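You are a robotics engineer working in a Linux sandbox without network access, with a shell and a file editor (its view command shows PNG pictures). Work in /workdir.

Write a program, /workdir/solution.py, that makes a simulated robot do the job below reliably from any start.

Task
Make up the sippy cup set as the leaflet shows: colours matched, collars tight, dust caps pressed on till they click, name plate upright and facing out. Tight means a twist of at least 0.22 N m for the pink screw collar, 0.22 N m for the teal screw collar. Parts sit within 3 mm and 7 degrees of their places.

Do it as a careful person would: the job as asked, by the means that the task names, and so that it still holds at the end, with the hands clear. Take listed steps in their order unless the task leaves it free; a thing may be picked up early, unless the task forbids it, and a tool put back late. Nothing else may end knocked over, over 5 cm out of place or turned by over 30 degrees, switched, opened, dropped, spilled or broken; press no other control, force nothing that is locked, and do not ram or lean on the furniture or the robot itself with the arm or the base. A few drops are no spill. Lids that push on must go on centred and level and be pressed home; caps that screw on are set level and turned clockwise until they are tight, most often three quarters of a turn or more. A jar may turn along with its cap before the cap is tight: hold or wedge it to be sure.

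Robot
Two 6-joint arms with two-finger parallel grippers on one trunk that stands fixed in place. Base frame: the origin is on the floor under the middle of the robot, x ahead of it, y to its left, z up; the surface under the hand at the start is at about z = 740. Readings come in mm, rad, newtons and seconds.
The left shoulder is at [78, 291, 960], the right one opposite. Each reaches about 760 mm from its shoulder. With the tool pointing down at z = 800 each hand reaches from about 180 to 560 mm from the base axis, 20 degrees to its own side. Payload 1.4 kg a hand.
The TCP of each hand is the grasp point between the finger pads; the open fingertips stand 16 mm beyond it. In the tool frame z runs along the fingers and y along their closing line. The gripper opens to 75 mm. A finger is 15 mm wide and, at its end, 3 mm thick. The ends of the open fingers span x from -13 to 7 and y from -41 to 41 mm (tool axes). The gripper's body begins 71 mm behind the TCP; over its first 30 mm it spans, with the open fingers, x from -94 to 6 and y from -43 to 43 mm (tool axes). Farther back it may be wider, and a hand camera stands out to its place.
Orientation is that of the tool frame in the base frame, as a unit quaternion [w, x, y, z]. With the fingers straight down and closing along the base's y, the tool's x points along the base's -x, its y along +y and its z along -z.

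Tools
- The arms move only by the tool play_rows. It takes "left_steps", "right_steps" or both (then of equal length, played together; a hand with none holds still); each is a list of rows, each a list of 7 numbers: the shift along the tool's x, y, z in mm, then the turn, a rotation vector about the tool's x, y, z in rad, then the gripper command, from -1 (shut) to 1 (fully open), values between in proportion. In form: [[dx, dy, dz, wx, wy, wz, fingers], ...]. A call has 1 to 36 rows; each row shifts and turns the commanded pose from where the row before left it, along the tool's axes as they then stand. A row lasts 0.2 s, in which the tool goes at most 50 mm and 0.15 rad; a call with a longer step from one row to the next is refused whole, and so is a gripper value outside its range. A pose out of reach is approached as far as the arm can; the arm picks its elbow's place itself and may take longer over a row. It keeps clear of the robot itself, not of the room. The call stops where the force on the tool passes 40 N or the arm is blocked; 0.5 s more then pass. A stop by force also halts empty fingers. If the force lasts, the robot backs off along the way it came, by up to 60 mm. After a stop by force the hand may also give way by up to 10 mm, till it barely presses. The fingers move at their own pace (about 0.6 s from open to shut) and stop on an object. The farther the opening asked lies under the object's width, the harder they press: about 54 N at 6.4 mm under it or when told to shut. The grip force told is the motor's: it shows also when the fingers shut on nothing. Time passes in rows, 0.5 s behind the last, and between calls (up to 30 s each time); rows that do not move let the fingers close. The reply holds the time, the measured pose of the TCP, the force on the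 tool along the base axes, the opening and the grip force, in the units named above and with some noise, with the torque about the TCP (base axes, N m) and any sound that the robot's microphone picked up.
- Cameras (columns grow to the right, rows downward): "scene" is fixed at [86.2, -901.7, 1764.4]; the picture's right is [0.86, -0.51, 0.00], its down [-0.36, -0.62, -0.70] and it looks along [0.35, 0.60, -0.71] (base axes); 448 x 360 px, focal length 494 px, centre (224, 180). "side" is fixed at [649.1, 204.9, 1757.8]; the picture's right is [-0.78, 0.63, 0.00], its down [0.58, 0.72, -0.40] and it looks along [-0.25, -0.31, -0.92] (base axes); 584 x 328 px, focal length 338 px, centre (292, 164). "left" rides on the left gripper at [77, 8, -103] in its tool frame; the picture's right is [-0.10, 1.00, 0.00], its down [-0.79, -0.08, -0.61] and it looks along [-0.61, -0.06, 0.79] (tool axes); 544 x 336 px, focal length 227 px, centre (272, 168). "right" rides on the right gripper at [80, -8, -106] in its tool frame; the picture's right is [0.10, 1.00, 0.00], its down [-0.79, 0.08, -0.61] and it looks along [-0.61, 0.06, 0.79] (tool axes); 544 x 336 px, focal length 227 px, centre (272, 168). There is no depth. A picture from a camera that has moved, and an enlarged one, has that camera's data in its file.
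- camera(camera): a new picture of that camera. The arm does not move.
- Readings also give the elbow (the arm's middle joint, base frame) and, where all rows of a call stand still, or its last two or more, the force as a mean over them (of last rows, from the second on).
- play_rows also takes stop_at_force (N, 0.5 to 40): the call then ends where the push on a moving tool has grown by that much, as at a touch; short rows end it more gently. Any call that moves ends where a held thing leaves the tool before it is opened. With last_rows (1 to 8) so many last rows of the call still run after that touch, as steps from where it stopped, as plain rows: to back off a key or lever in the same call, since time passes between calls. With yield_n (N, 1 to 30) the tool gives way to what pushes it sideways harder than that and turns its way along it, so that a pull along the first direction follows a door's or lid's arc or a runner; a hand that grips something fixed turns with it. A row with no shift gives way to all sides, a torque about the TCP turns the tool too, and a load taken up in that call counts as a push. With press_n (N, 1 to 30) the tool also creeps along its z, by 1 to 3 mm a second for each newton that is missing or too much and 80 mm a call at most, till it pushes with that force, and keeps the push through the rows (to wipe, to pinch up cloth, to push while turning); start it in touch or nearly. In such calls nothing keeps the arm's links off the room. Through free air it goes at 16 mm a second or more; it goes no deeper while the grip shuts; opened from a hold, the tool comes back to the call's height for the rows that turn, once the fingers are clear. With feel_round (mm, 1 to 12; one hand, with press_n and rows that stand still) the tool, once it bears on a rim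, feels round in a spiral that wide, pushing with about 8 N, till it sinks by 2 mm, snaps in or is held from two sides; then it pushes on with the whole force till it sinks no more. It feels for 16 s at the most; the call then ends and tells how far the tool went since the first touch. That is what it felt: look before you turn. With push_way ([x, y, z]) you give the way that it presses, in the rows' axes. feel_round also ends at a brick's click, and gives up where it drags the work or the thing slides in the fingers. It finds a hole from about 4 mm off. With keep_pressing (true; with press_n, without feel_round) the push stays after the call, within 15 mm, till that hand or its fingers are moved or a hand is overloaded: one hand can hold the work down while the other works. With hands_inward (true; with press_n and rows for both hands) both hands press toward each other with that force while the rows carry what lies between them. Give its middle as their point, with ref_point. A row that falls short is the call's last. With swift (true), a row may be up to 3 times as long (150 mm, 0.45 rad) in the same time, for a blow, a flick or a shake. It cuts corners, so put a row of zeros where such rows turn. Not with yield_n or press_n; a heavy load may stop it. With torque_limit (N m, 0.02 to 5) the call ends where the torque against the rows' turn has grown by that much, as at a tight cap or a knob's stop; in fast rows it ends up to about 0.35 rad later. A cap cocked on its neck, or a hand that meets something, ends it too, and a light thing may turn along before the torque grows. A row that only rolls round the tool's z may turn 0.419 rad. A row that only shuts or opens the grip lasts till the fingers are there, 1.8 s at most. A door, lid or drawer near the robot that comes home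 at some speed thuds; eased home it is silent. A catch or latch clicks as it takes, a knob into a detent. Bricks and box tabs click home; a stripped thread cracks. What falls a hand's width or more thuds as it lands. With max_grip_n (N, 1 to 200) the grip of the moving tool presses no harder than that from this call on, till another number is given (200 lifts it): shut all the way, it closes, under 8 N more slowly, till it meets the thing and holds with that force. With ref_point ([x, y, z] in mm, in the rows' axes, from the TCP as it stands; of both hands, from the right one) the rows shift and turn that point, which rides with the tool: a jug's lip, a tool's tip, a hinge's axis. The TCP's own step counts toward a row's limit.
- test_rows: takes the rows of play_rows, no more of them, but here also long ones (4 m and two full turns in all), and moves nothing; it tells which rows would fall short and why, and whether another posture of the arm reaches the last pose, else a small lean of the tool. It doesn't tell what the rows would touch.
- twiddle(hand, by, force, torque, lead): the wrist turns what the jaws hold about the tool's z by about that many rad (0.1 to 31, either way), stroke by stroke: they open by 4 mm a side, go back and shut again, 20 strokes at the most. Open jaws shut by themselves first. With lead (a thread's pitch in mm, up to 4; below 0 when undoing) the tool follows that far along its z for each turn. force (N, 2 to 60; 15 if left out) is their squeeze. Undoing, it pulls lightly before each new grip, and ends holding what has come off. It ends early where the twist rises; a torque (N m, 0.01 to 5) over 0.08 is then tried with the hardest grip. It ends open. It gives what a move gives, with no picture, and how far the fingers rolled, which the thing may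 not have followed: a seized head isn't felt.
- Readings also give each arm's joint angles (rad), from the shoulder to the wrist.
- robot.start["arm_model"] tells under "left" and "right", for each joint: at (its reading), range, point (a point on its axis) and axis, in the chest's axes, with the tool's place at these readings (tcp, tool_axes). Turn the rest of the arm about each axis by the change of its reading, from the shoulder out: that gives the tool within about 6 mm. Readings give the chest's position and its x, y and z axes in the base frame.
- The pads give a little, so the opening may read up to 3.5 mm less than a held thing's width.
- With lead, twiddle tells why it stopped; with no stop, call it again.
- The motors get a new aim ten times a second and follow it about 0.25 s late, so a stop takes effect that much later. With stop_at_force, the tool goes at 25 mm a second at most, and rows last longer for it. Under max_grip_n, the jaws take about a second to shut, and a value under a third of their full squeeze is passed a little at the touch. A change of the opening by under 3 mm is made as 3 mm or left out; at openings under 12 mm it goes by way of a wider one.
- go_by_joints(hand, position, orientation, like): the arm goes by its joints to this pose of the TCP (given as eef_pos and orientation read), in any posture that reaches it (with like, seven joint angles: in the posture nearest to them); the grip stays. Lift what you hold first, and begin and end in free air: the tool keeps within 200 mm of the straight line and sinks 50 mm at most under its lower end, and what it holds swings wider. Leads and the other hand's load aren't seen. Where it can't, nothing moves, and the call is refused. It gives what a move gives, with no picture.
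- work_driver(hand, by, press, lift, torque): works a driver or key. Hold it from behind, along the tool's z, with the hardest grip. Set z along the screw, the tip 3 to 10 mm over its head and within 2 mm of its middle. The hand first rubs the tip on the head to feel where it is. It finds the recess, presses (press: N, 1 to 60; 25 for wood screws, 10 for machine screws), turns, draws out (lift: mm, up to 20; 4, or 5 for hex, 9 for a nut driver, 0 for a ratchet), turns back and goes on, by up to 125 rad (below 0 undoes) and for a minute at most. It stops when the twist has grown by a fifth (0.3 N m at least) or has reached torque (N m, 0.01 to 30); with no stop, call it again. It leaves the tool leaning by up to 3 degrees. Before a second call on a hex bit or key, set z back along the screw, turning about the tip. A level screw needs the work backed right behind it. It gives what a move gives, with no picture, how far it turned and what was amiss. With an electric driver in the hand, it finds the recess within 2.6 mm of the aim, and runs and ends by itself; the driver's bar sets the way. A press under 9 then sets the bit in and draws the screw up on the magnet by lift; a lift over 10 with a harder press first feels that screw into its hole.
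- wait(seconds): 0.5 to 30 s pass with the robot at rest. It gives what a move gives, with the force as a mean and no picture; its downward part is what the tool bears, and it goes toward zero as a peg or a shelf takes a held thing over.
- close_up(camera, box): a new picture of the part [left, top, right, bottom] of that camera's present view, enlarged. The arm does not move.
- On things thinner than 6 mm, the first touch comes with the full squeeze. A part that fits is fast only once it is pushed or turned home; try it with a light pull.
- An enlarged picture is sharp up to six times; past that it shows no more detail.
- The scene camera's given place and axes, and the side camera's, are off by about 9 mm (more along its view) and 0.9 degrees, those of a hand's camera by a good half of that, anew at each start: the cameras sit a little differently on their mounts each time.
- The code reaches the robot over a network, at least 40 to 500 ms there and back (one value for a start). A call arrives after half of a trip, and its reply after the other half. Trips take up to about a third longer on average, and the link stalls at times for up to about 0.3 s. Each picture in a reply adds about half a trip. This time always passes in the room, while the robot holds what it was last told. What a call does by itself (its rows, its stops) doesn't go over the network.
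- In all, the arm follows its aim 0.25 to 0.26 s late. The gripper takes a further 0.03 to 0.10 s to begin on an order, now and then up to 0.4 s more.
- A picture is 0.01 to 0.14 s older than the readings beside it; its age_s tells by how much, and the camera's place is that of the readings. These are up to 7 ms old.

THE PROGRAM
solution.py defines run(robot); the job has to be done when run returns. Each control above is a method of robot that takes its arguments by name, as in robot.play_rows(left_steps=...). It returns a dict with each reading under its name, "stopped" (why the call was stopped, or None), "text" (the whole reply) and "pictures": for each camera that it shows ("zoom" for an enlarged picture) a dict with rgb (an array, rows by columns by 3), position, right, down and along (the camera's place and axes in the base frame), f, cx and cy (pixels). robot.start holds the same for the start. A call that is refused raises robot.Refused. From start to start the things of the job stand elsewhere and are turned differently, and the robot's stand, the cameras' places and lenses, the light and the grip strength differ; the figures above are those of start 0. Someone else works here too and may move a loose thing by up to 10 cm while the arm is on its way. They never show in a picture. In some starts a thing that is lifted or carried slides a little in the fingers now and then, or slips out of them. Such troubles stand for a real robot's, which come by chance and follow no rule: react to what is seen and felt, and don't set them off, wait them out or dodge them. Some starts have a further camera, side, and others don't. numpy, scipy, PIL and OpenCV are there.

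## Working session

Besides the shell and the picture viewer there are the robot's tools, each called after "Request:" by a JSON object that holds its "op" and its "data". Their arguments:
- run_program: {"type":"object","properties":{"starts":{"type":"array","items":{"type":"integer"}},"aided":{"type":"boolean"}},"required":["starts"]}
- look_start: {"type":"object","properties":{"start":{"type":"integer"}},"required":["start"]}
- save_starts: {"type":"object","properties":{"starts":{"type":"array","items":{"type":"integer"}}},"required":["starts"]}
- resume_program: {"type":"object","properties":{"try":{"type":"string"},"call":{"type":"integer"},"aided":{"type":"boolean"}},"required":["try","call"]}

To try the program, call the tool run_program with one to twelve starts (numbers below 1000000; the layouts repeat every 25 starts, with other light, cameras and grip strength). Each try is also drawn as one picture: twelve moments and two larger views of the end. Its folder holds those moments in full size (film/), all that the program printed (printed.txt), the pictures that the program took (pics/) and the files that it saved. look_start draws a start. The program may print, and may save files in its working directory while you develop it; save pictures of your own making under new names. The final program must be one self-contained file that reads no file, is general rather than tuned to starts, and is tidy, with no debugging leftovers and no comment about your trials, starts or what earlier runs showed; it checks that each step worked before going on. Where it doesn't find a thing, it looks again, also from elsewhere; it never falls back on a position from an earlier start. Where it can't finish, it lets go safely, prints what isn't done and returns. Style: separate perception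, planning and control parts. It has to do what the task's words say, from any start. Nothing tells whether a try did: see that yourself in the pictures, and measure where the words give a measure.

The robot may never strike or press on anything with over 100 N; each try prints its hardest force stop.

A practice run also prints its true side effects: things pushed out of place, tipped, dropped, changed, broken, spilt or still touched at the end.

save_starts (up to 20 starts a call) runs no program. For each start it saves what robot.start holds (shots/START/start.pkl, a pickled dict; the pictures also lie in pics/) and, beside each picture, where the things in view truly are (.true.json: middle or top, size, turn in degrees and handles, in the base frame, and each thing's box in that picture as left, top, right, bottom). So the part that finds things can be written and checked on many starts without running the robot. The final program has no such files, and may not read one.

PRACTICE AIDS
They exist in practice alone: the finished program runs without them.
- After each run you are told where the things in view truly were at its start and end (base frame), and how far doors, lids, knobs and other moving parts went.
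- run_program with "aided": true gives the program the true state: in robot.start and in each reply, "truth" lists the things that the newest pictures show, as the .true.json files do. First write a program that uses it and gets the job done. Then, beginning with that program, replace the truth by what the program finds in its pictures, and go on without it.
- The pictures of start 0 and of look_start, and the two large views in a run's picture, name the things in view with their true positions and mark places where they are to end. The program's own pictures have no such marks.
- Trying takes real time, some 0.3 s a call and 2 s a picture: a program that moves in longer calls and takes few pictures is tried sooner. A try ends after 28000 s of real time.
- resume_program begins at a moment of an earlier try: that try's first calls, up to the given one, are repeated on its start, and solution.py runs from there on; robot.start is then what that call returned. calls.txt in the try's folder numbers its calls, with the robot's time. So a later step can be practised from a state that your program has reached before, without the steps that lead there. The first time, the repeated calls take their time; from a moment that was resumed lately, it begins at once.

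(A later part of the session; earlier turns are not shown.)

View /workdir/tmp/a.png

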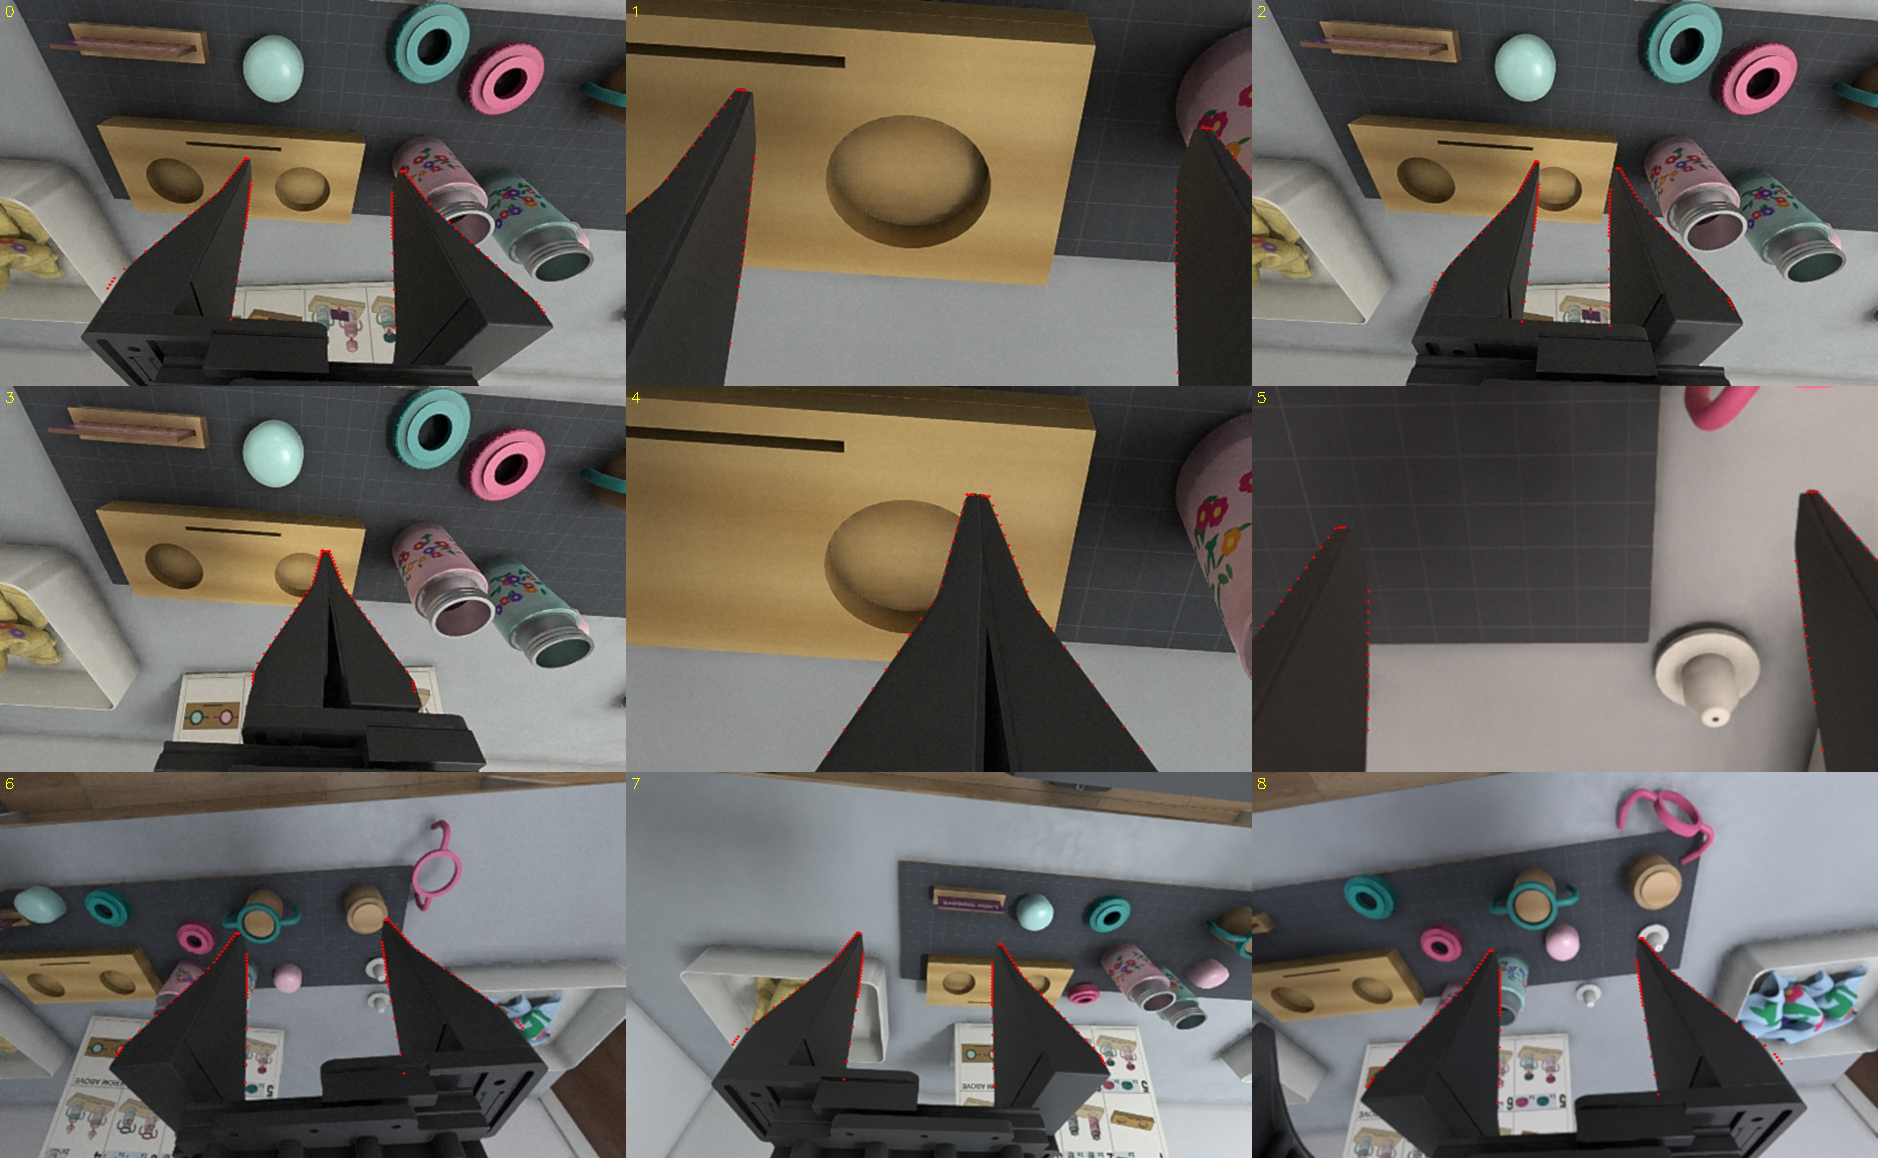

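```bash
cd /workdir && ls -la . src dev runs && cat src/*.py
```

```text
.:
total 44
drwxr-xr-x  9 agent agent 4096 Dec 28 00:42 .
drwxr-xr-x 22 root  root  4096 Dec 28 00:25 ..
drwxr-xr-x  2 agent agent 4096 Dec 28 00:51 dev
drwxr-xr-x  2 agent agent 4096 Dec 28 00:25 pics
drwxr-xr-x 13 agent agent 4096 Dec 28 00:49 runs
drwxr-xr-x 42 agent agent 4096 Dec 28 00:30 shots
-rw-r--r--  1 agent agent 2302 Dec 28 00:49 solution.py
drwxr-xr-x  2 agent agent 4096 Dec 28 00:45 src
drwxr-xr-x  3 agent agent 4096 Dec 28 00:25 start0
drwxr-xr-x  2 agent agent 4096 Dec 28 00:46 tmp

dev:
total 64
drwxr-xr-x 2 agent agent 4096 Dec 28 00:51 .
drwxr-xr-x 9 agent agent 4096 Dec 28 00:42 ..
-rw-r--r-- 1 agent agent  262 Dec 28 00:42 S.py
-rw-r--r-- 1 agent agent  443 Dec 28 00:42 build.py
-rw-r--r-- 1 agent agent 1577 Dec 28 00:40 cal0.py
-rw-r--r-- 1 agent agent 4001 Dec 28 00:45 cal1.py
-rw-r--r-- 1 agent agent 1614 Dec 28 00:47 cal2.py
-rw-r--r-- 1 agent agent 1980 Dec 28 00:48 cal3.py
-rw-r--r-- 1 agent agent 3111 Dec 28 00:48 cal4.py
-rw-r--r-- 1 agent agent 1787 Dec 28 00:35 exp_base.py
-rw-r--r-- 1 agent agent 1793 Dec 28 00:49 exp_q.py
-rw-r--r-- 1 agent agent 4484 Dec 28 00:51 fing.py
-rw-r--r-- 1 agent agent 2169 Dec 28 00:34 kin0.py
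-rw-r--r-- 1 agent agent  372 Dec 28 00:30 lib0.py
-rw-r--r-- 1 agent agent  999 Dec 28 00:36 mont.py

runs:
total 52
drwxr-xr-x 13 agent agent 4096 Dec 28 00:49 .
drwxr-xr-x  9 agent agent 4096 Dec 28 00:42 ..
drwxr-xr-x  3 agent agent 4096 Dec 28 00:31 003_start1
drwxr-xr-x  4 agent agent 4096 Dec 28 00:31 004_start23
drwxr-xr-x  4 agent agent 4096 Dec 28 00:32 005_start23
drwxr-xr-x  4 agent agent 4096 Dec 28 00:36 006_start0
drwxr-xr-x  4 agent agent 4096 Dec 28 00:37 007_start0
drwxr-xr-x  4 agent agent 4096 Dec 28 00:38 008_start0
drwxr-xr-x  4 agent agent 4096 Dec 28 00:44 009_start0
drwxr-xr-x  4 agent agent 4096 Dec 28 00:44 009_start10
drwxr-xr-x  4 agent agent 4096 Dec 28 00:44 009_start13
drwxr-xr-x  4 agent agent 4096 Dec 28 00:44 009_start7
drwxr-xr-x  4 agent agent 4096 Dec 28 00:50 010_start20

src:
total 36
drwxr-xr-x 2 agent agent 4096 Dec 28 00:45 .
drwxr-xr-x 9 agent agent 4096 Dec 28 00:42 ..
-rw-r--r-- 1 agent agent  175 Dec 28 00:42 00_head.py
-rw-r--r-- 1 agent agent 2194 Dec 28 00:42 10_geometry.py
-rw-r--r-- 1 agent agent 7227 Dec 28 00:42 20_shapes.py
-rw-r--r-- 1 agent agent 1363 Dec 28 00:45 30_models.py
-rw-r--r-- 1 agent agent 5117 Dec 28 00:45 40_vision.py
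"""Makes up the sippy cup set as its leaflet shows."""

import itertools

import cv2
import numpy as np
from scipy import ndimage
from scipy.spatial.transform import Rotation
# ======================================================================
# Geometry. Lengths are mm, angles rad, poses 4x4 matrices.
# ======================================================================

UP = np.array([0.0, 0.0, 1.0])
DEG = np.pi / 180


def unit(v):
    v = np.asarray(v, float)
    return v / (np.linalg.norm(v, axis=-1, keepdims=True) + 1e-12)


def length(v):
    return float(np.linalg.norm(v))


def wrap(angle, period=2 * np.pi):
    return (angle + period / 2) % period - period / 2


def rot(vector):
    return cv2.Rodrigues(np.array(vector, float))[0]


def rotvec(R):
    return Rotation.from_matrix(R).as_rotvec()


def rot_between(a, b):
    """The smallest rotation that takes direction a to direction b."""
    a, b = unit(a), unit(b)
    axis = np.cross(a, b)
    if length(axis) < 1e-6 and a @ b < 0:
        axis = np.cross(a, [0.6, 0.8, 0.01]) * 1e-9
    return rot(axis / (length(axis) + 1e-30) * np.arctan2(length(axis), a @ b))


def angle_between(a, b):
    return float(np.arccos(np.clip(unit(a) @ unit(b), -1, 1)))


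def frame(p=(0, 0, 0), R=None):
    T = np.eye(4)
    T[:3, 3] = p
    if R is not None:
        T[:3, :3] = R
    return T


def level_frame(x, y, z, yaw=0.0):
    return frame((x, y, z), rot(UP * yaw))


def inv(T):
    return frame(-T[:3, :3].T @ T[:3, 3], T[:3, :3].T)


def apply(T, points):
    return np.asarray(points, float) @ T[:3, :3].T + T[:3, 3]


def shifted(T, shift):
    return frame(T[:3, 3] + shift, T[:3, :3])


def turned(T, vector, about=None):
    """T turned by a rotation vector of the outer frame, about a point (its own origin by default)."""
    about = T[:3, 3] if about is None else np.asarray(about, float)
    R = rot(vector)
    return frame(about + R @ (T[:3, 3] - about), R @ T[:3, :3])


def nudged(T, step):
    """T shifted by step[:3] and turned by step[3:], both in the outer frame."""
    return shifted(turned(T, step[3:]), step[:3])


def difference(A, B):
    """The step that nudges B into A."""
    return np.r_[A[:3, 3] - B[:3, 3], rotvec(A[:3, :3] @ B[:3, :3].T)]


def heading(T):
    return float(np.arctan2(T[1, 0], T[0, 0]))


def lean(T):
    return angle_between(T[:3, 2], UP)
# ======================================================================
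# Shapes. Each solid gives its signed distance and the edges an eye sees.
# ======================================================================

def stroke(a, b, spacing, margin=0.0):
    """Points and tangents along the line from a to b."""
    a, b = np.asarray(a, float), np.asarray(b, float)
    span = length(b - a)
    n = max(1, int(round((span - 2 * margin) / spacing)))
    along = margin + (np.arange(n) + 0.5) / n * (span - 2 * margin)
    way = (b - a) / span
    return a + along[:, None] * way, np.tile(way, (n, 1))


def circle(centre, radius, spacing):
    n = max(8, int(2 * np.pi * radius / spacing))
    a = (np.arange(n) + 0.5) * 2 * np.pi / n
    out = np.c_[np.cos(a), np.sin(a), np.zeros(n)]
    return np.asarray(centre) + radius * out, np.cross(UP, out)


def joined(strokes):
    if not strokes:
        return np.zeros((0, 3)), np.zeros((0, 3))
    return np.vstack([s[0] for s in strokes]), np.vstack([s[1] for s in strokes])


class Lathe:
    """A solid of revolution about z. The profile (r, z) runs anticlockwise."""

    CELL = 0.25
    CREASE = 50 * DEG

    def __init__(self, profile):
        self.profile = np.array(profile, float)
        step = np.roll(self.profile, -1, 0) - self.profile
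        self.normals = unit(np.c_[step[:, 1], -step[:, 0]])
        self.corner = np.array([0.0, self.profile[:, 1].min() - 2])
        cols, rows = ((self.profile.max(0) + 2 - self.corner) / self.CELL).astype(int)
        solid = np.zeros((rows, cols), np.uint8)
        cv2.fillPoly(solid, [np.round((self.profile - self.corner) / self.CELL * 16).astype(np.int32)], 1, shift=4)
        self.table = (ndimage.distance_transform_edt(1 - solid) - ndimage.distance_transform_edt(solid)) * self.CELL

    def distance(self, P):
        r = np.hypot(P[..., 0], P[..., 1]) / self.CELL
        z = (P[..., 2] - self.corner[1]) / self.CELL
        col = np.minimum(r + 0.5, self.table.shape[1] - 1).astype(int)
        row = np.clip(z + 0.5, 0, self.table.shape[0] - 1).astype(int)
        return self.table[row, col] + np.maximum(np.hypot(r - col, z - row) - 1, 0) * self.CELL

    def edges(self, eye, spacing):
        strokes = []
        reach, bearing = np.hypot(eye[0], eye[1]) + 1e-9, np.arctan2(eye[1], eye[0])
        for i, (r, z) in enumerate(self.profile):
            before, after = self.normals[i - 1], self.normals[i]
            r2, z2 = self.profile[(i + 1) % len(self.profile)]
            bend = np.arctan2(before[0] * after[1] - before[1] * after[0], before @ after)
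            if r > 0 and bend > 0:
                P, T = circle((0, 0, z), r, spacing)
                outward = P[:, :2] @ eye[:2] / r - r
                faces = [n[0] * outward + n[1] * (eye[2] - z) > 0 for n in (before, after)]
                seen = faces[0] | faces[1] if bend > self.CREASE else faces[0] ^ faces[1]
                strokes.append((P[seen], T[seen]))
            if after[0] > 0.05:
                cosine = (r + after[1] / after[0] * (z - eye[2])) / reach
                if abs(cosine) < 1 and np.hypot(r2 - r, z2 - z) > 0.4 * spacing:
                    for a in bearing + np.arccos(cosine) * np.array([-1, 1]):
                        c, s = np.cos(a), np.sin(a)
                        strokes.append(stroke((r * c, r * s, z), (r2 * c, r2 * s, z2), spacing))
        return joined(strokes)

    def skin(self, spacing):
        rings = [stroke(np.r_[a, 0], np.r_[b, 0], spacing)[0]
                 for a, b in zip(self.profile, np.roll(self.profile, -1, 0)) if a[0] + b[0] > 0]
        return np.vstack([circle((0, 0, z), r, spacing)[0] for r, z, _ in np.vstack(rings)])


class Box:
    """A block from corner low to corner high."""

    def __init__(self, low, high):
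        self.low, self.high = np.array(low, float), np.array(high, float)

    def distance(self, P):
        q = np.maximum(self.low - P, P - self.high)
        return np.linalg.norm(np.maximum(q, 0), axis=-1) + np.minimum(q.max(-1), 0)

    def edges(self, eye, spacing):
        strokes = []
        ends, facing = (self.low, self.high), (eye < self.low, eye > self.high)
        for k, s, t in itertools.product(range(3), (0, 1), (0, 1)):
            i, j = (k + 1) % 3, (k + 2) % 3
            if facing[s][i] or facing[t][j]:
                a, b = self.low.copy(), self.high.copy()
                a[i] = b[i] = ends[s][i]
                a[j] = b[j] = ends[t][j]
                strokes.append(stroke(a, b, spacing, min(1.0, (b[k] - a[k]) / 4)))
        return joined(strokes)

    def skin(self, spacing):
        axes = [np.linspace(a, b, int((b - a) / spacing) + 2) for a, b in zip(self.low, self.high)]
        P = np.stack(np.meshgrid(*axes), -1).reshape(-1, 3)
        return P[self.distance(P) > -0.01]


class Tube:
    """A round bar along a polyline."""

    def __init__(self, path, radius):
        self.path, self.radius = np.array(path, float), radius

    def distance(self, P):
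        best = np.full(P.shape[:-1], np.inf)
        for a, b in zip(self.path, self.path[1:]):
            t = np.clip((P - a) @ (b - a) / ((b - a) @ (b - a)), 0, 1)
            best = np.minimum(best, np.linalg.norm(P - a - t[..., None] * (b - a), axis=-1))
        return best - self.radius

    def spine(self, spacing):
        return joined([stroke(a, b, spacing) for a, b in zip(self.path, self.path[1:])])

    def edges(self, eye, spacing):
        P, T = self.spine(spacing)
        side = unit(np.cross(T, eye - P)) * self.radius
        return np.vstack([P + side, P - side]), np.vstack([T, T])

    def skin(self, spacing):
        P, T = self.spine(spacing)
        u = unit(np.cross(T, [0.01, 1, 0.02])) * self.radius
        return np.vstack([P + u, P - u, P + np.cross(T, u), P - np.cross(T, u)])


class Shape:
    """Solids in one frame, with further marks (functions of the spacing) drawn on them."""

    def __init__(self, *solids, marks=()):
        self.solids, self.marks = solids, marks
        self.skin = np.vstack([s.skin(5.0) for s in solids])
        self.middle = (self.skin.min(0) + self.skin.max(0)) / 2
        self.radius = np.linalg.norm(self.skin - self.middle, axis=1).max() + 1

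    def distance(self, P):
        return np.min([s.distance(P) for s in self.solids], axis=0)

    def hides(self, P, eye, depth=0.35):
        """Which points have this shape between them and the eye."""
        way = unit(eye - P)
        nearest = np.einsum("ij,ij->i", self.middle - P, way)
        half = self.radius ** 2 - np.sum((P + nearest[:, None] * way - self.middle) ** 2, axis=1)
        half = np.sqrt(np.maximum(half, 0))
        first, last = np.maximum(nearest - half, 0.8), nearest + half
        hidden = np.zeros(len(P), bool)
        cut = last > first
        if cut.any():
            t = first[cut, None] + (last - first)[cut, None] * np.linspace(0, 1, 36) ** 1.5
            hidden[cut] = self.distance(P[cut, None] + t[..., None] * way[cut, None]).min(1) < -depth
        return hidden

    def edges(self, eye, spacing):
        P, T = joined([s.edges(eye, spacing) for s in self.solids] + [m(spacing) for m in self.marks])
        seen = ~self.hides(P, eye)
        return P[seen], T[seen]
# ======================================================================
# The things of the job, each in its own frame with z up from its foot.
# ======================================================================

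BOARD_SIZE = (740.0, 220.0, 9.0)
GRID = 20.0
STAND_SIZE = (250.0, 105.0, 26.0)
WELLS = {"pink": (-68.0, 7.0), "teal": (68.0, 7.0)}
WELL_RADIUS = 29.5
SLOT_Y, SLOT_HALF = -40.0, (45.5, 1.9)


def block(size, foot=0.0):
    return Box((-size[0] / 2, -size[1] / 2, foot), (size[0] / 2, size[1] / 2, foot + size[2]))


def stand_marks(spacing):
    top = STAND_SIZE[2]
    x, y = SLOT_HALF
    wells = [circle((wx, wy, top), WELL_RADIUS, spacing) for wx, wy in WELLS.values()]
    sides = [stroke((-x, SLOT_Y + s * y, top), (x, SLOT_Y + s * y, top), spacing) for s in (-1, 1)]
    ends = [stroke((s * x, SLOT_Y - y, top), (s * x, SLOT_Y + y, top), spacing) for s in (-1, 1)]
    return joined(wells + sides + ends)


def grid_marks():
    """The middle of every side of the board's squares."""
    x, y = (int(s / 2 / GRID) * GRID for s in BOARD_SIZE[:2])
    return joined([stroke((-x, v, 0), (x, v, 0), GRID) for v in np.arange(-y, y + 1, GRID)]
                  + [stroke((v, -y, 0), (v, y, 0), GRID) for v in np.arange(-x, x + 1, GRID)])


BOARD = Shape(block(BOARD_SIZE, -BOARD_SIZE[2]))
STAND = Shape(block(STAND_SIZE), marks=[stand_marks])
# ======================================================================
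# Perception: pictures, and fitting a shape's edges to them.
# ======================================================================

class View:
    """A picture with the pose of its camera (columns: right, down, along)."""

    def __init__(self, picture, pose=None):
        self.rgb = np.asarray(picture["rgb"])[..., :3].astype(np.float32)
        self.f = float(picture["f"])
        self.centre = np.array([picture["cx"], picture["cy"]]) - 0.5
        self.size = np.array(self.rgb.shape[1::-1])
        if pose is None:
            axes = np.c_[picture["right"], picture["down"], picture["along"]]
            pose = frame(picture["position"], Rotation.from_matrix(axes).as_matrix())
        self.pose = pose
        self.blocked = np.zeros(self.rgb.shape[:2], bool)
        self.smooth = cv2.GaussianBlur(self.rgb, (0, 0), 0.7)

    @property
    def eye(self):
        return self.pose[:3, 3]

    def project(self, P):
        C = (np.asarray(P, float) - self.eye) @ self.pose[:3, :3]
        depth = np.maximum(C[..., 2:], 1.0)
        return self.centre + self.f * C[..., :2] / depth, depth[..., 0]

    def ray(self, uv):
        xy = (np.asarray(uv, float) - self.centre) / self.f
        return np.concatenate([xy, np.ones_like(xy[..., :1])], -1) @ self.pose[:3, :3].T

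    def on_level(self, uv, z):
        ray = self.ray(uv)
        return self.eye + ray * ((z - self.eye[2]) / np.minimum(ray[..., 2:], -1e-3))

    def shows(self, uv, margin=2):
        inside = np.all((uv >= margin) & (uv <= self.size - 1 - margin), axis=-1)
        px = np.clip(np.round(uv), 0, self.size - 1).astype(int)
        return inside & ~self.blocked[px[..., 1], px[..., 0]]

    def sample(self, image, uv):
        flat = uv.reshape(len(uv), -1, 2).astype(np.float32)
        values = cv2.remap(image, flat[..., 0], flat[..., 1], cv2.INTER_LINEAR, borderMode=cv2.BORDER_REPLICATE)
        return values.reshape(uv.shape[:-1] + image.shape[2:])

    def across(self, P, T):
        """Pixels of edge points, their normals there, and the pixels moved along these per mm of each point."""
        uv, depth = self.project(P)
        tangent = unit(self.project(P + 0.2 * T)[0] - uv)
        normal = np.c_[-tangent[:, 1], tangent[:, 0]]
        inward = -np.einsum("ij,ij->i", normal, uv - self.centre)
        slope = np.c_[self.f * normal, inward] / depth[:, None] @ self.pose[:3, :3].T
        return uv, normal, slope

    def profiles(self, uv, normal, reach, width):
        """Colours along each normal from -reach to reach, averaged along the edge."""
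        tangent = np.c_[normal[:, 1], -normal[:, 0]]
        out = np.arange(-reach, reach + 1)[None, :, None, None] * normal[:, None, None]
        side = np.arange(-width, width + 1)[None, None, :, None] * tangent[:, None, None]
        return self.sample(self.smooth, uv[:, None, None] + out + side).mean(2)


class Sighting:
    """Edge points of a shape in one view, each with the likeliest places of a picture edge beside it."""

    PEAKS = 4

    def __init__(self, view, P, T, reach, lines=False):
        self.view = view
        uv, normal, _ = view.across(P, T)
        seen = view.shows(uv)
        self.seen, self.uv, self.normal = seen, uv[seen], normal[seen]
        self.count = len(self.uv)
        if not self.count:
            self.offsets = self.strengths = np.zeros((0, self.PEAKS))
            return
        if lines:
            grey = view.profiles(self.uv, self.normal, reach + 3, 3).mean(-1)
            response = grey[:, 2:-2] - (grey[:, :-4] + grey[:, 4:]) / 2
            response *= 3 * (np.abs(grey[:, :-4] - grey[:, 4:]) < 8)
        else:
            colours = view.profiles(self.uv, self.normal, reach + 2, 1)
            step = colours[:, 2:] - colours[:, :-2]
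            grey = step.mean(-1, keepdims=True)
            response = np.sqrt(grey[..., 0] ** 2 + 4 * np.mean((step - grey) ** 2, axis=-1))
        left, middle, right = response[:, :-2], response[:, 1:-1], response[:, 2:]
        peak = np.where((middle > left) & (middle >= right), middle, 0)
        offset = np.arange(-reach, reach + 1) + (right - left) / (2 * np.maximum(2 * middle - left - right, 1e-6))
        offset = np.clip(offset, -reach - 1, reach + 1)
        peak *= view.shows(self.uv[:, None] + offset[..., None] * self.normal[:, None], 1)
        best = np.argsort(-peak, axis=1)[:, :self.PEAKS]
        self.offsets = np.take_along_axis(offset, best, 1)
        peak = np.maximum(np.take_along_axis(peak, best, 1), 0)
        self.strengths = peak ** 2 / (peak ** 2 + 8.0 ** 2) * np.sqrt(peak / (peak[:, :1] + 1e-6))

    def match(self, P, T, tolerance):
        """For the points as they now lie: miss in pixels, its weight, and its slope."""
        uv, _, slope = self.view.across(P, T)
        miss = self.offsets - np.einsum("ij,ij->i", uv - self.uv, self.normal)[:, None]
        merit = self.strengths / (1 + (miss / tolerance) ** 2) ** 2
        rows, best = np.arange(self.count), merit.argmax(1)
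        return miss[rows, best], merit[rows, best], slope
```

```bash
cd /workdir && cat dev/build.py dev/S.py dev/lib0.py dev/mont.py dev/exp_base.py dev/kin0.py dev/fing.py
```

```text
import glob,sys
def source(upto=99,extra=()):
    fs=[f for f in sorted(glob.glob('/workdir/src/*.py')) if int(f.split('/')[-1][:2])<=upto]
    return '\n\n\n'.join(open(f).read().strip('\n') for f in fs+list(extra))+'\n'
if __name__=='__main__':
    upto=int(sys.argv[1]) if len(sys.argv)>1 else 99
    s=source(upto,sys.argv[2:]); compile(s,'solution.py','exec'); open('/workdir/solution.py','w').write(s); print(len(s.split('\n')),'lines')
# loads all src modules into this namespace (for offline work)
import glob as _g
for _f in sorted(_g.glob('/workdir/src/*.py')): exec(compile(open(_f).read(),_f,'exec'))
import pickle,time,sys,json,os
np.set_printoptions(precision=2,suppress=True,linewidth=200)
import json,pickle,glob,numpy as np,cv2
def truth(s):
    T={}
    for f in glob.glob(f'/workdir/shots/{s}/pics/*.true.json'):
        for t in json.load(open(f))['things']:
            T[(t['name'],tuple(t.get('centre',t.get('top',()))))]=t
    return sorted(T.values(),key=lambda t:t['name'])
def start(s): return pickle.load(open(f'/workdir/shots/{s}/start.pkl','rb'))
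import cv2,numpy as np,pickle,sys
def mont(ims,n,path,scale=1,labels=None):
    ims=[np.ascontiguousarray(i) for i in ims]
    h=max(i.shape[0] for i in ims);w=max(i.shape[1] for i in ims)
    out=[]
    for k,i in enumerate(ims):
        c=np.zeros((h,w,3),np.uint8);c[:i.shape[0],:i.shape[1]]=i[:,:,::-1]
        if scale!=1:c=cv2.resize(c,None,fx=scale,fy=scale,interpolation=cv2.INTER_AREA if scale<1 else cv2.INTER_CUBIC)
        cv2.putText(c,str(labels[k] if labels else k),(4,16),0,0.5,(0,255,255),1);out.append(c)
    while len(out)%n: out.append(np.zeros_like(out[0]))
    cv2.imwrite(path,np.vstack([np.hstack(out[i:i+n]) for i in range(0,len(out),n)]))
if __name__=='__main__':
    st,L=pickle.load(open(sys.argv[1]+'/log.pkl','rb'))
    idx=eval(sys.argv[2]) if len(sys.argv)>2 else range(len(L))
    mont([L[i]['pic']['rgb'] for i in idx],int(sys.argv[3]) if len(sys.argv)>3 else 3,'/workdir/tmp/a.png',float(sys.argv[4]) if len(sys.argv)>4 else 1,[f"{i} {L[i]['tag']}" for i in idx])
import numpy as np, pickle, cv2
from scipy.spatial.transform import Rotation as Rot
np.set_printoptions(precision=2,suppress=True,linewidth=200)
def rotv(v): return Rot.from_rotvec(v).as_matrix()
def logR(R): return Rot.from_matrix(R).as_rotvec()
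def quat(q): return Rot.from_quat([q[1],q[2],q[3],q[0]]).as_matrix()
def pose(yaw,tilt,roll=0): return rotv([0,0,np.radians(yaw)])@rotv([0,-np.radians(tilt),0])@rotv([np.radians(roll),0,0])@np.diag([-1.,1,-1])
LOG=[]
class H:
    def __init__(s,robot,side):
        s.r=robot;s.s=side;s.last=robot.start;s.g=1;s.p,s.R=s.meas()
    def meas(s): return np.array(s.last[s.s+'_eef_pos']),quat(s.last[s.s+'_orientation'])
    def go(s,p,R,g=None,step=30,hold=1,frm='cmd',**k):
        if g is not None: s.g=g
        p0,R0=(s.p,s.R) if frm=='cmd' else s.meas()
        p=np.array(p,float);w=logR(R0.T@R)
        n=int(max(1,np.ceil(np.linalg.norm(p-p0)/step),np.ceil(np.linalg.norm(w)/0.13)))
        rows=[list((R0@rotv(w*i/n)).T@(p-p0)/n)+list(w/n)+[s.g] for i in range(n)]+[[0]*6+[s.g]]*hold
        rows=[[float(x) for x in r] for r in rows]
        s.last=s.r.play_rows(**{s.s+'_steps':rows},**k); s.p,s.R=p,R
        m,Rm=s.meas()
        print(s.s,'t',s.last['clock'],'go',p,'err',m-p,np.degrees(logR(Rm@R.T)),'F',s.last[s.s+'_contact_force'],s.last[s.s+'_moment'],s.last['stopped'])
        return s.last
    def snap(s,tag='',box=None):
        r=s.r.camera(camera=s.s) if box is None else s.r.close_up(camera=s.s,box=[int(b) for b in box])
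        pic=list(r['pictures'].values())[0]
        LOG.append(dict(tag=tag,side=s.s,pic=pic,box=box,state={k:v for k,v in s.last.items() if k not in('text','pictures')},truth=r.get('truth'),cmd=(s.p,s.R)))
        return pic
def dump(robot): pickle.dump((robot.start,LOG),open('log.pkl','wb'))
import numpy as np, sys
sys.path.insert(0,'/workdir/dev')
from lib0 import *
from scipy.spatial.transform import Rotation as Rot
J=[0,1,3,4,5,6]
def rotv(v): return Rot.from_rotvec(v).as_matrix()
class Arm:
    def __init__(s,m,chest=np.array([0,0,960.])):
        s.q0=np.array(m['at'])[J]; s.rng=np.array(m['range'])[J]; s.p=np.array(m['point'])[J]+chest
        a=np.array(m['axis'])[J]; s.a=a/np.linalg.norm(a,axis=1)[:,None]
        s.t=np.array(m['tcp'])+chest; s.R=np.array(m['tool_axes']).T
    def fk(s,q,jac=False):
        R=np.eye(3);t=np.zeros(3);A=[];P=[]
        for i in range(6):
            A.append(R@s.a[i]);P.append(R@s.p[i]+t)
            Ri=rotv(s.a[i]*(q[i]-s.q0[i])); t=t+R@(s.p[i]-Ri@s.p[i]); R=R@Ri
        p=R@s.t+t
        if jac:
            A=np.array(A);P=np.array(P)
            return p,R@s.R,np.vstack([np.cross(A,p-P).T,A.T])
        return p,R@s.R
    def ik(s,p,R,q=None):
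        q=s.q0.copy() if q is None else q.copy()
        for it in range(60):
            pp,RR,Jm=s.fk(q,True)
            e=np.r_[p-pp,200*Rot.from_matrix(R@RR.T).as_rotvec()]
            if np.linalg.norm(e)<0.05: break
            Jm[3:]*=200
            dq=np.linalg.solve(Jm.T@Jm+100*np.eye(6),Jm.T@e)
            dq*=min(1,0.4/np.abs(dq).max())
            q=np.clip(q+dq,s.rng[:,0],s.rng[:,1]); q[2]=max(q[2],0.27)
        return q,np.linalg.norm(e)
def pose(yaw,tilt):
    R0=np.diag([-1.,1,-1])
    return rotv([0,0,yaw])@rotv([0,-tilt,0])@R0
if __name__=='__main__':
    d=start(0); A=Arm(d['arm_model']['right'])
    np.set_printoptions(precision=2,suppress=True,linewidth=200)
    for s in (1,3,8):
        e=start(s); q=np.array(e['right_joint angles'])[J]; print(A.fk(q)[0],e['right_eef_pos'])
    for (x,y) in ((543,-100),(543,-230),(543,-430),(493,-480),(443,-300)):
      for z in (875,):
        az=np.arctan2(y+300,x-60)
        print(x,y,z,'r',np.hypot(x-60,y+300))
        for t in (0,10,20,30,40,50,60):
            row=''
            for yaw in range(-120,121,15):
                q,e=A.ik(np.array([x,y,z]),pose(az+np.radians(yaw),np.radians(t)))
                row+=' %4.2f'%q[2] if e<1 else '   . '
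            print('  t',t,row)
exec(open('/workdir/dev/S.py').read())
from lib0 import start
from scipy.optimize import least_squares
from cal1 import draw
from mont import mont
def quat(q): return Rotation.from_quat([q[1],q[2],q[3],q[0]]).as_matrix()
V0=np.array([[5,2.8,15],[6,8.5,-9],[7,24,-47],[7,27,-61],  [-7,0,15],[-36,0,-15],[-60,0,-38.]])
SEG=[(0,1),(1,2),(2,3),(4,5),(5,6)]
def contour(V,gap):
    P=[];T=[];tag=[]
    for s in (-1,1):
        W=(V+[0,gap/2,0])*[1,s,1]
        for k,(a,b) in enumerate(SEG):
            if k>2 and gap<15: continue
            n=[10,12,4,14,5][k];t=(np.arange(n)+.7)/(n+.4)
            P.append(W[a]+t[:,None]*(W[b]-W[a]));T.append(np.tile(unit(W[b]-W[a])*s*(1 if k<3 else -1),(n,1)))
        # tip
        t=np.array([.3,.5,.7]);a=W[0]*[0,0,0]+[V[7,0],s*gap/2,V[7,2]] if len(V)>7 else None
        if a is not None:
            P.append(a+t[:,None]*[0,s*2.4,0]);T.append(np.tile([0,1.,0],(3,1)))
    return np.vstack(P),np.vstack(T)
V0=np.vstack([V0,[4,0,16]])
cams=[]
for s in (0,7,10,13):
    st,L=pickle.load(open(f'/workdir/runs/009_start{s}/log.pkl','rb'))
    for side in ('left','right'):
        ps=[(l['pic'],l['state']) for l in L if l['side']==side and l['tag'].startswith('grip')]
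        ps+=[(l['pic'],l['state']) for l in L if l['side']==side and l['tag']=='cal'][:4]
        cams.append((side,ps))
for s in range(40):
    if s in (0,7,10,13): continue
    st=start(s)
    for side in ('left','right'): cams.append((side,[(st['pictures'][side],st)]))
C=[]
for side,ps in cams:
    vs=[View(p) for p,s in ps];gaps=[s[side+'_finger_gap'] for p,s in ps]
    M=inv(frame(ps[0][1][side+'_eef_pos'],quat(ps[0][1][side+'_orientation'])))@vs[0].pose
    C.append(dict(side=side,vs=vs,gaps=gaps,M=M))
for side in('left','right'):
    Ms=np.array([c['M'] for c in C if c['side']==side]);print(side,Ms[:,:3,3].mean(0),Ms[:,:3,3].std(0),Ms[:,:3,:3].mean(0).T)
def coarse(c,V):
    g=np.arange(-16,16.1,2);D=np.stack(np.meshgrid(g,g,g),-1).reshape(-1,3);S=-(D**2).sum(1)/2/36*1.0
    for v,gap in list(zip(c['vs'],c['gaps']))[:3]:
        v.pose=c['M'];P,T=contour(V,gap);uv,n,_=v.across(P,T)
        gr=np.log(cv2.GaussianBlur(v.rgb.mean(-1),(0,0),1.5)+15);gx=cv2.Sobel(gr,-1,1,0)/8;gy=cv2.Sobel(gr,-1,0,1)/8
        u=v.project(P[None]-D[:,None])[0];G=v.sample(np.dstack([gx,gy]),u)
        S=S+((G*n).sum(-1)/(np.linalg.norm(G,axis=-1)+.05)*v.shows(u)).sum(1)*SGN
    return np.r_[D[S.argmax()],0,0,0]
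SGN=1
v=C[0]['vs'][0];v.pose=C[0]['M'];P,T=contour(V0,75);uv,n,_=v.across(P,T);SGN=1 if n[5,0]<0 else -1;print(SGN)
V=V0.copy()
for c in C:c['x']=coarse(c,V)
for rnd,(reach,tol) in enumerate([(10,4),(8,3),(6,2),(5,1.5),(4,1),(3,.7),(3,.6)]):
    if rnd==3:
        for c in C:c['x']=coarse(c,V)
    for c in C:
        c['s']=[]
        for v,gap in zip(c['vs'],c['gaps']):
            v.pose=nudged(c['M'],c['x']);P,T=contour(V,gap);c['s'].append(Sighting(v,P,T,reach*(2 if v.f>300 else 1)))
    for it in range(3):
        nv=V.size;N=nv+6*len(C);H=np.zeros((N,N));b=np.zeros(N);tot=0;cnt=0
        H[:nv,:nv]+=np.eye(nv)/9;b[:nv]-=(V-V0).ravel()/9
        for i,c in enumerate(C):
            k=slice(nv+6*i,nv+6*i+6);pr=np.array([1/25]*3+[1/(.5*DEG)**2]*3);H[k,k]+=np.diag(pr);b[k]-=pr*c['x']
            for v,gap,s in zip(c['vs'],c['gaps'],c['s']):
                v.pose=nudged(c['M'],c['x']);P,T=contour(V,gap);P0=P
                dP=np.array([(contour(V+np.eye(nv)[j].reshape(V.shape),gap)[0]-P0)[s.seen] for j in range(nv)]) if 'd%d'%len(P) not in globals() else None
                if dP is not None: globals()['d%d'%len(P)]=np.array([(contour(V+np.eye(nv)[j].reshape(V.shape),gap)[0]-P0) for j in range(nv)])
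                dP=globals()['d%d'%len(P)][:,s.seen]
                P,T=P[s.seen],T[s.seen];m,w,g=s.match(P,T,tol*(2 if v.f>300 else 1))
                Jm=np.c_[np.einsum('jik,ik->ij',dP,g),-g,-np.cross(P-v.eye,g)];idx=np.r_[:nv,k];tot+=w.sum();cnt+=len(w);w=w*(.3 if v.f>300 else 1)
                H[np.ix_(idx,idx)]+=Jm.T@(Jm*w[:,None]);b[idx]+=Jm.T@(w*m)
        d=np.linalg.solve(H,b);V=V+d[:nv].reshape(V.shape)
        for i,c in enumerate(C):c['x']=c['x']+d[nv+6*i:nv+6*i+6]
    print(rnd,tot/cnt)
print(V);X=np.array([c['x'] for c in C])*[1,1,1,57,57,57];print(X[:8],X.mean(0),X.std(0))
ims=[]
for c,i in ((C[1],0),(C[1],1),(C[1],3),(C[1],5),(C[1],6),(C[4],1),(C[10],0),(C[21],0),(C[30],0)):
    v=c['vs'][i];v.pose=nudged(c['M'],c['x']);ims.append(draw(v,contour(V,c['gaps'][i])[0],scale=1.15))
mont(ims,3,'/workdir/tmp/a.png')
```

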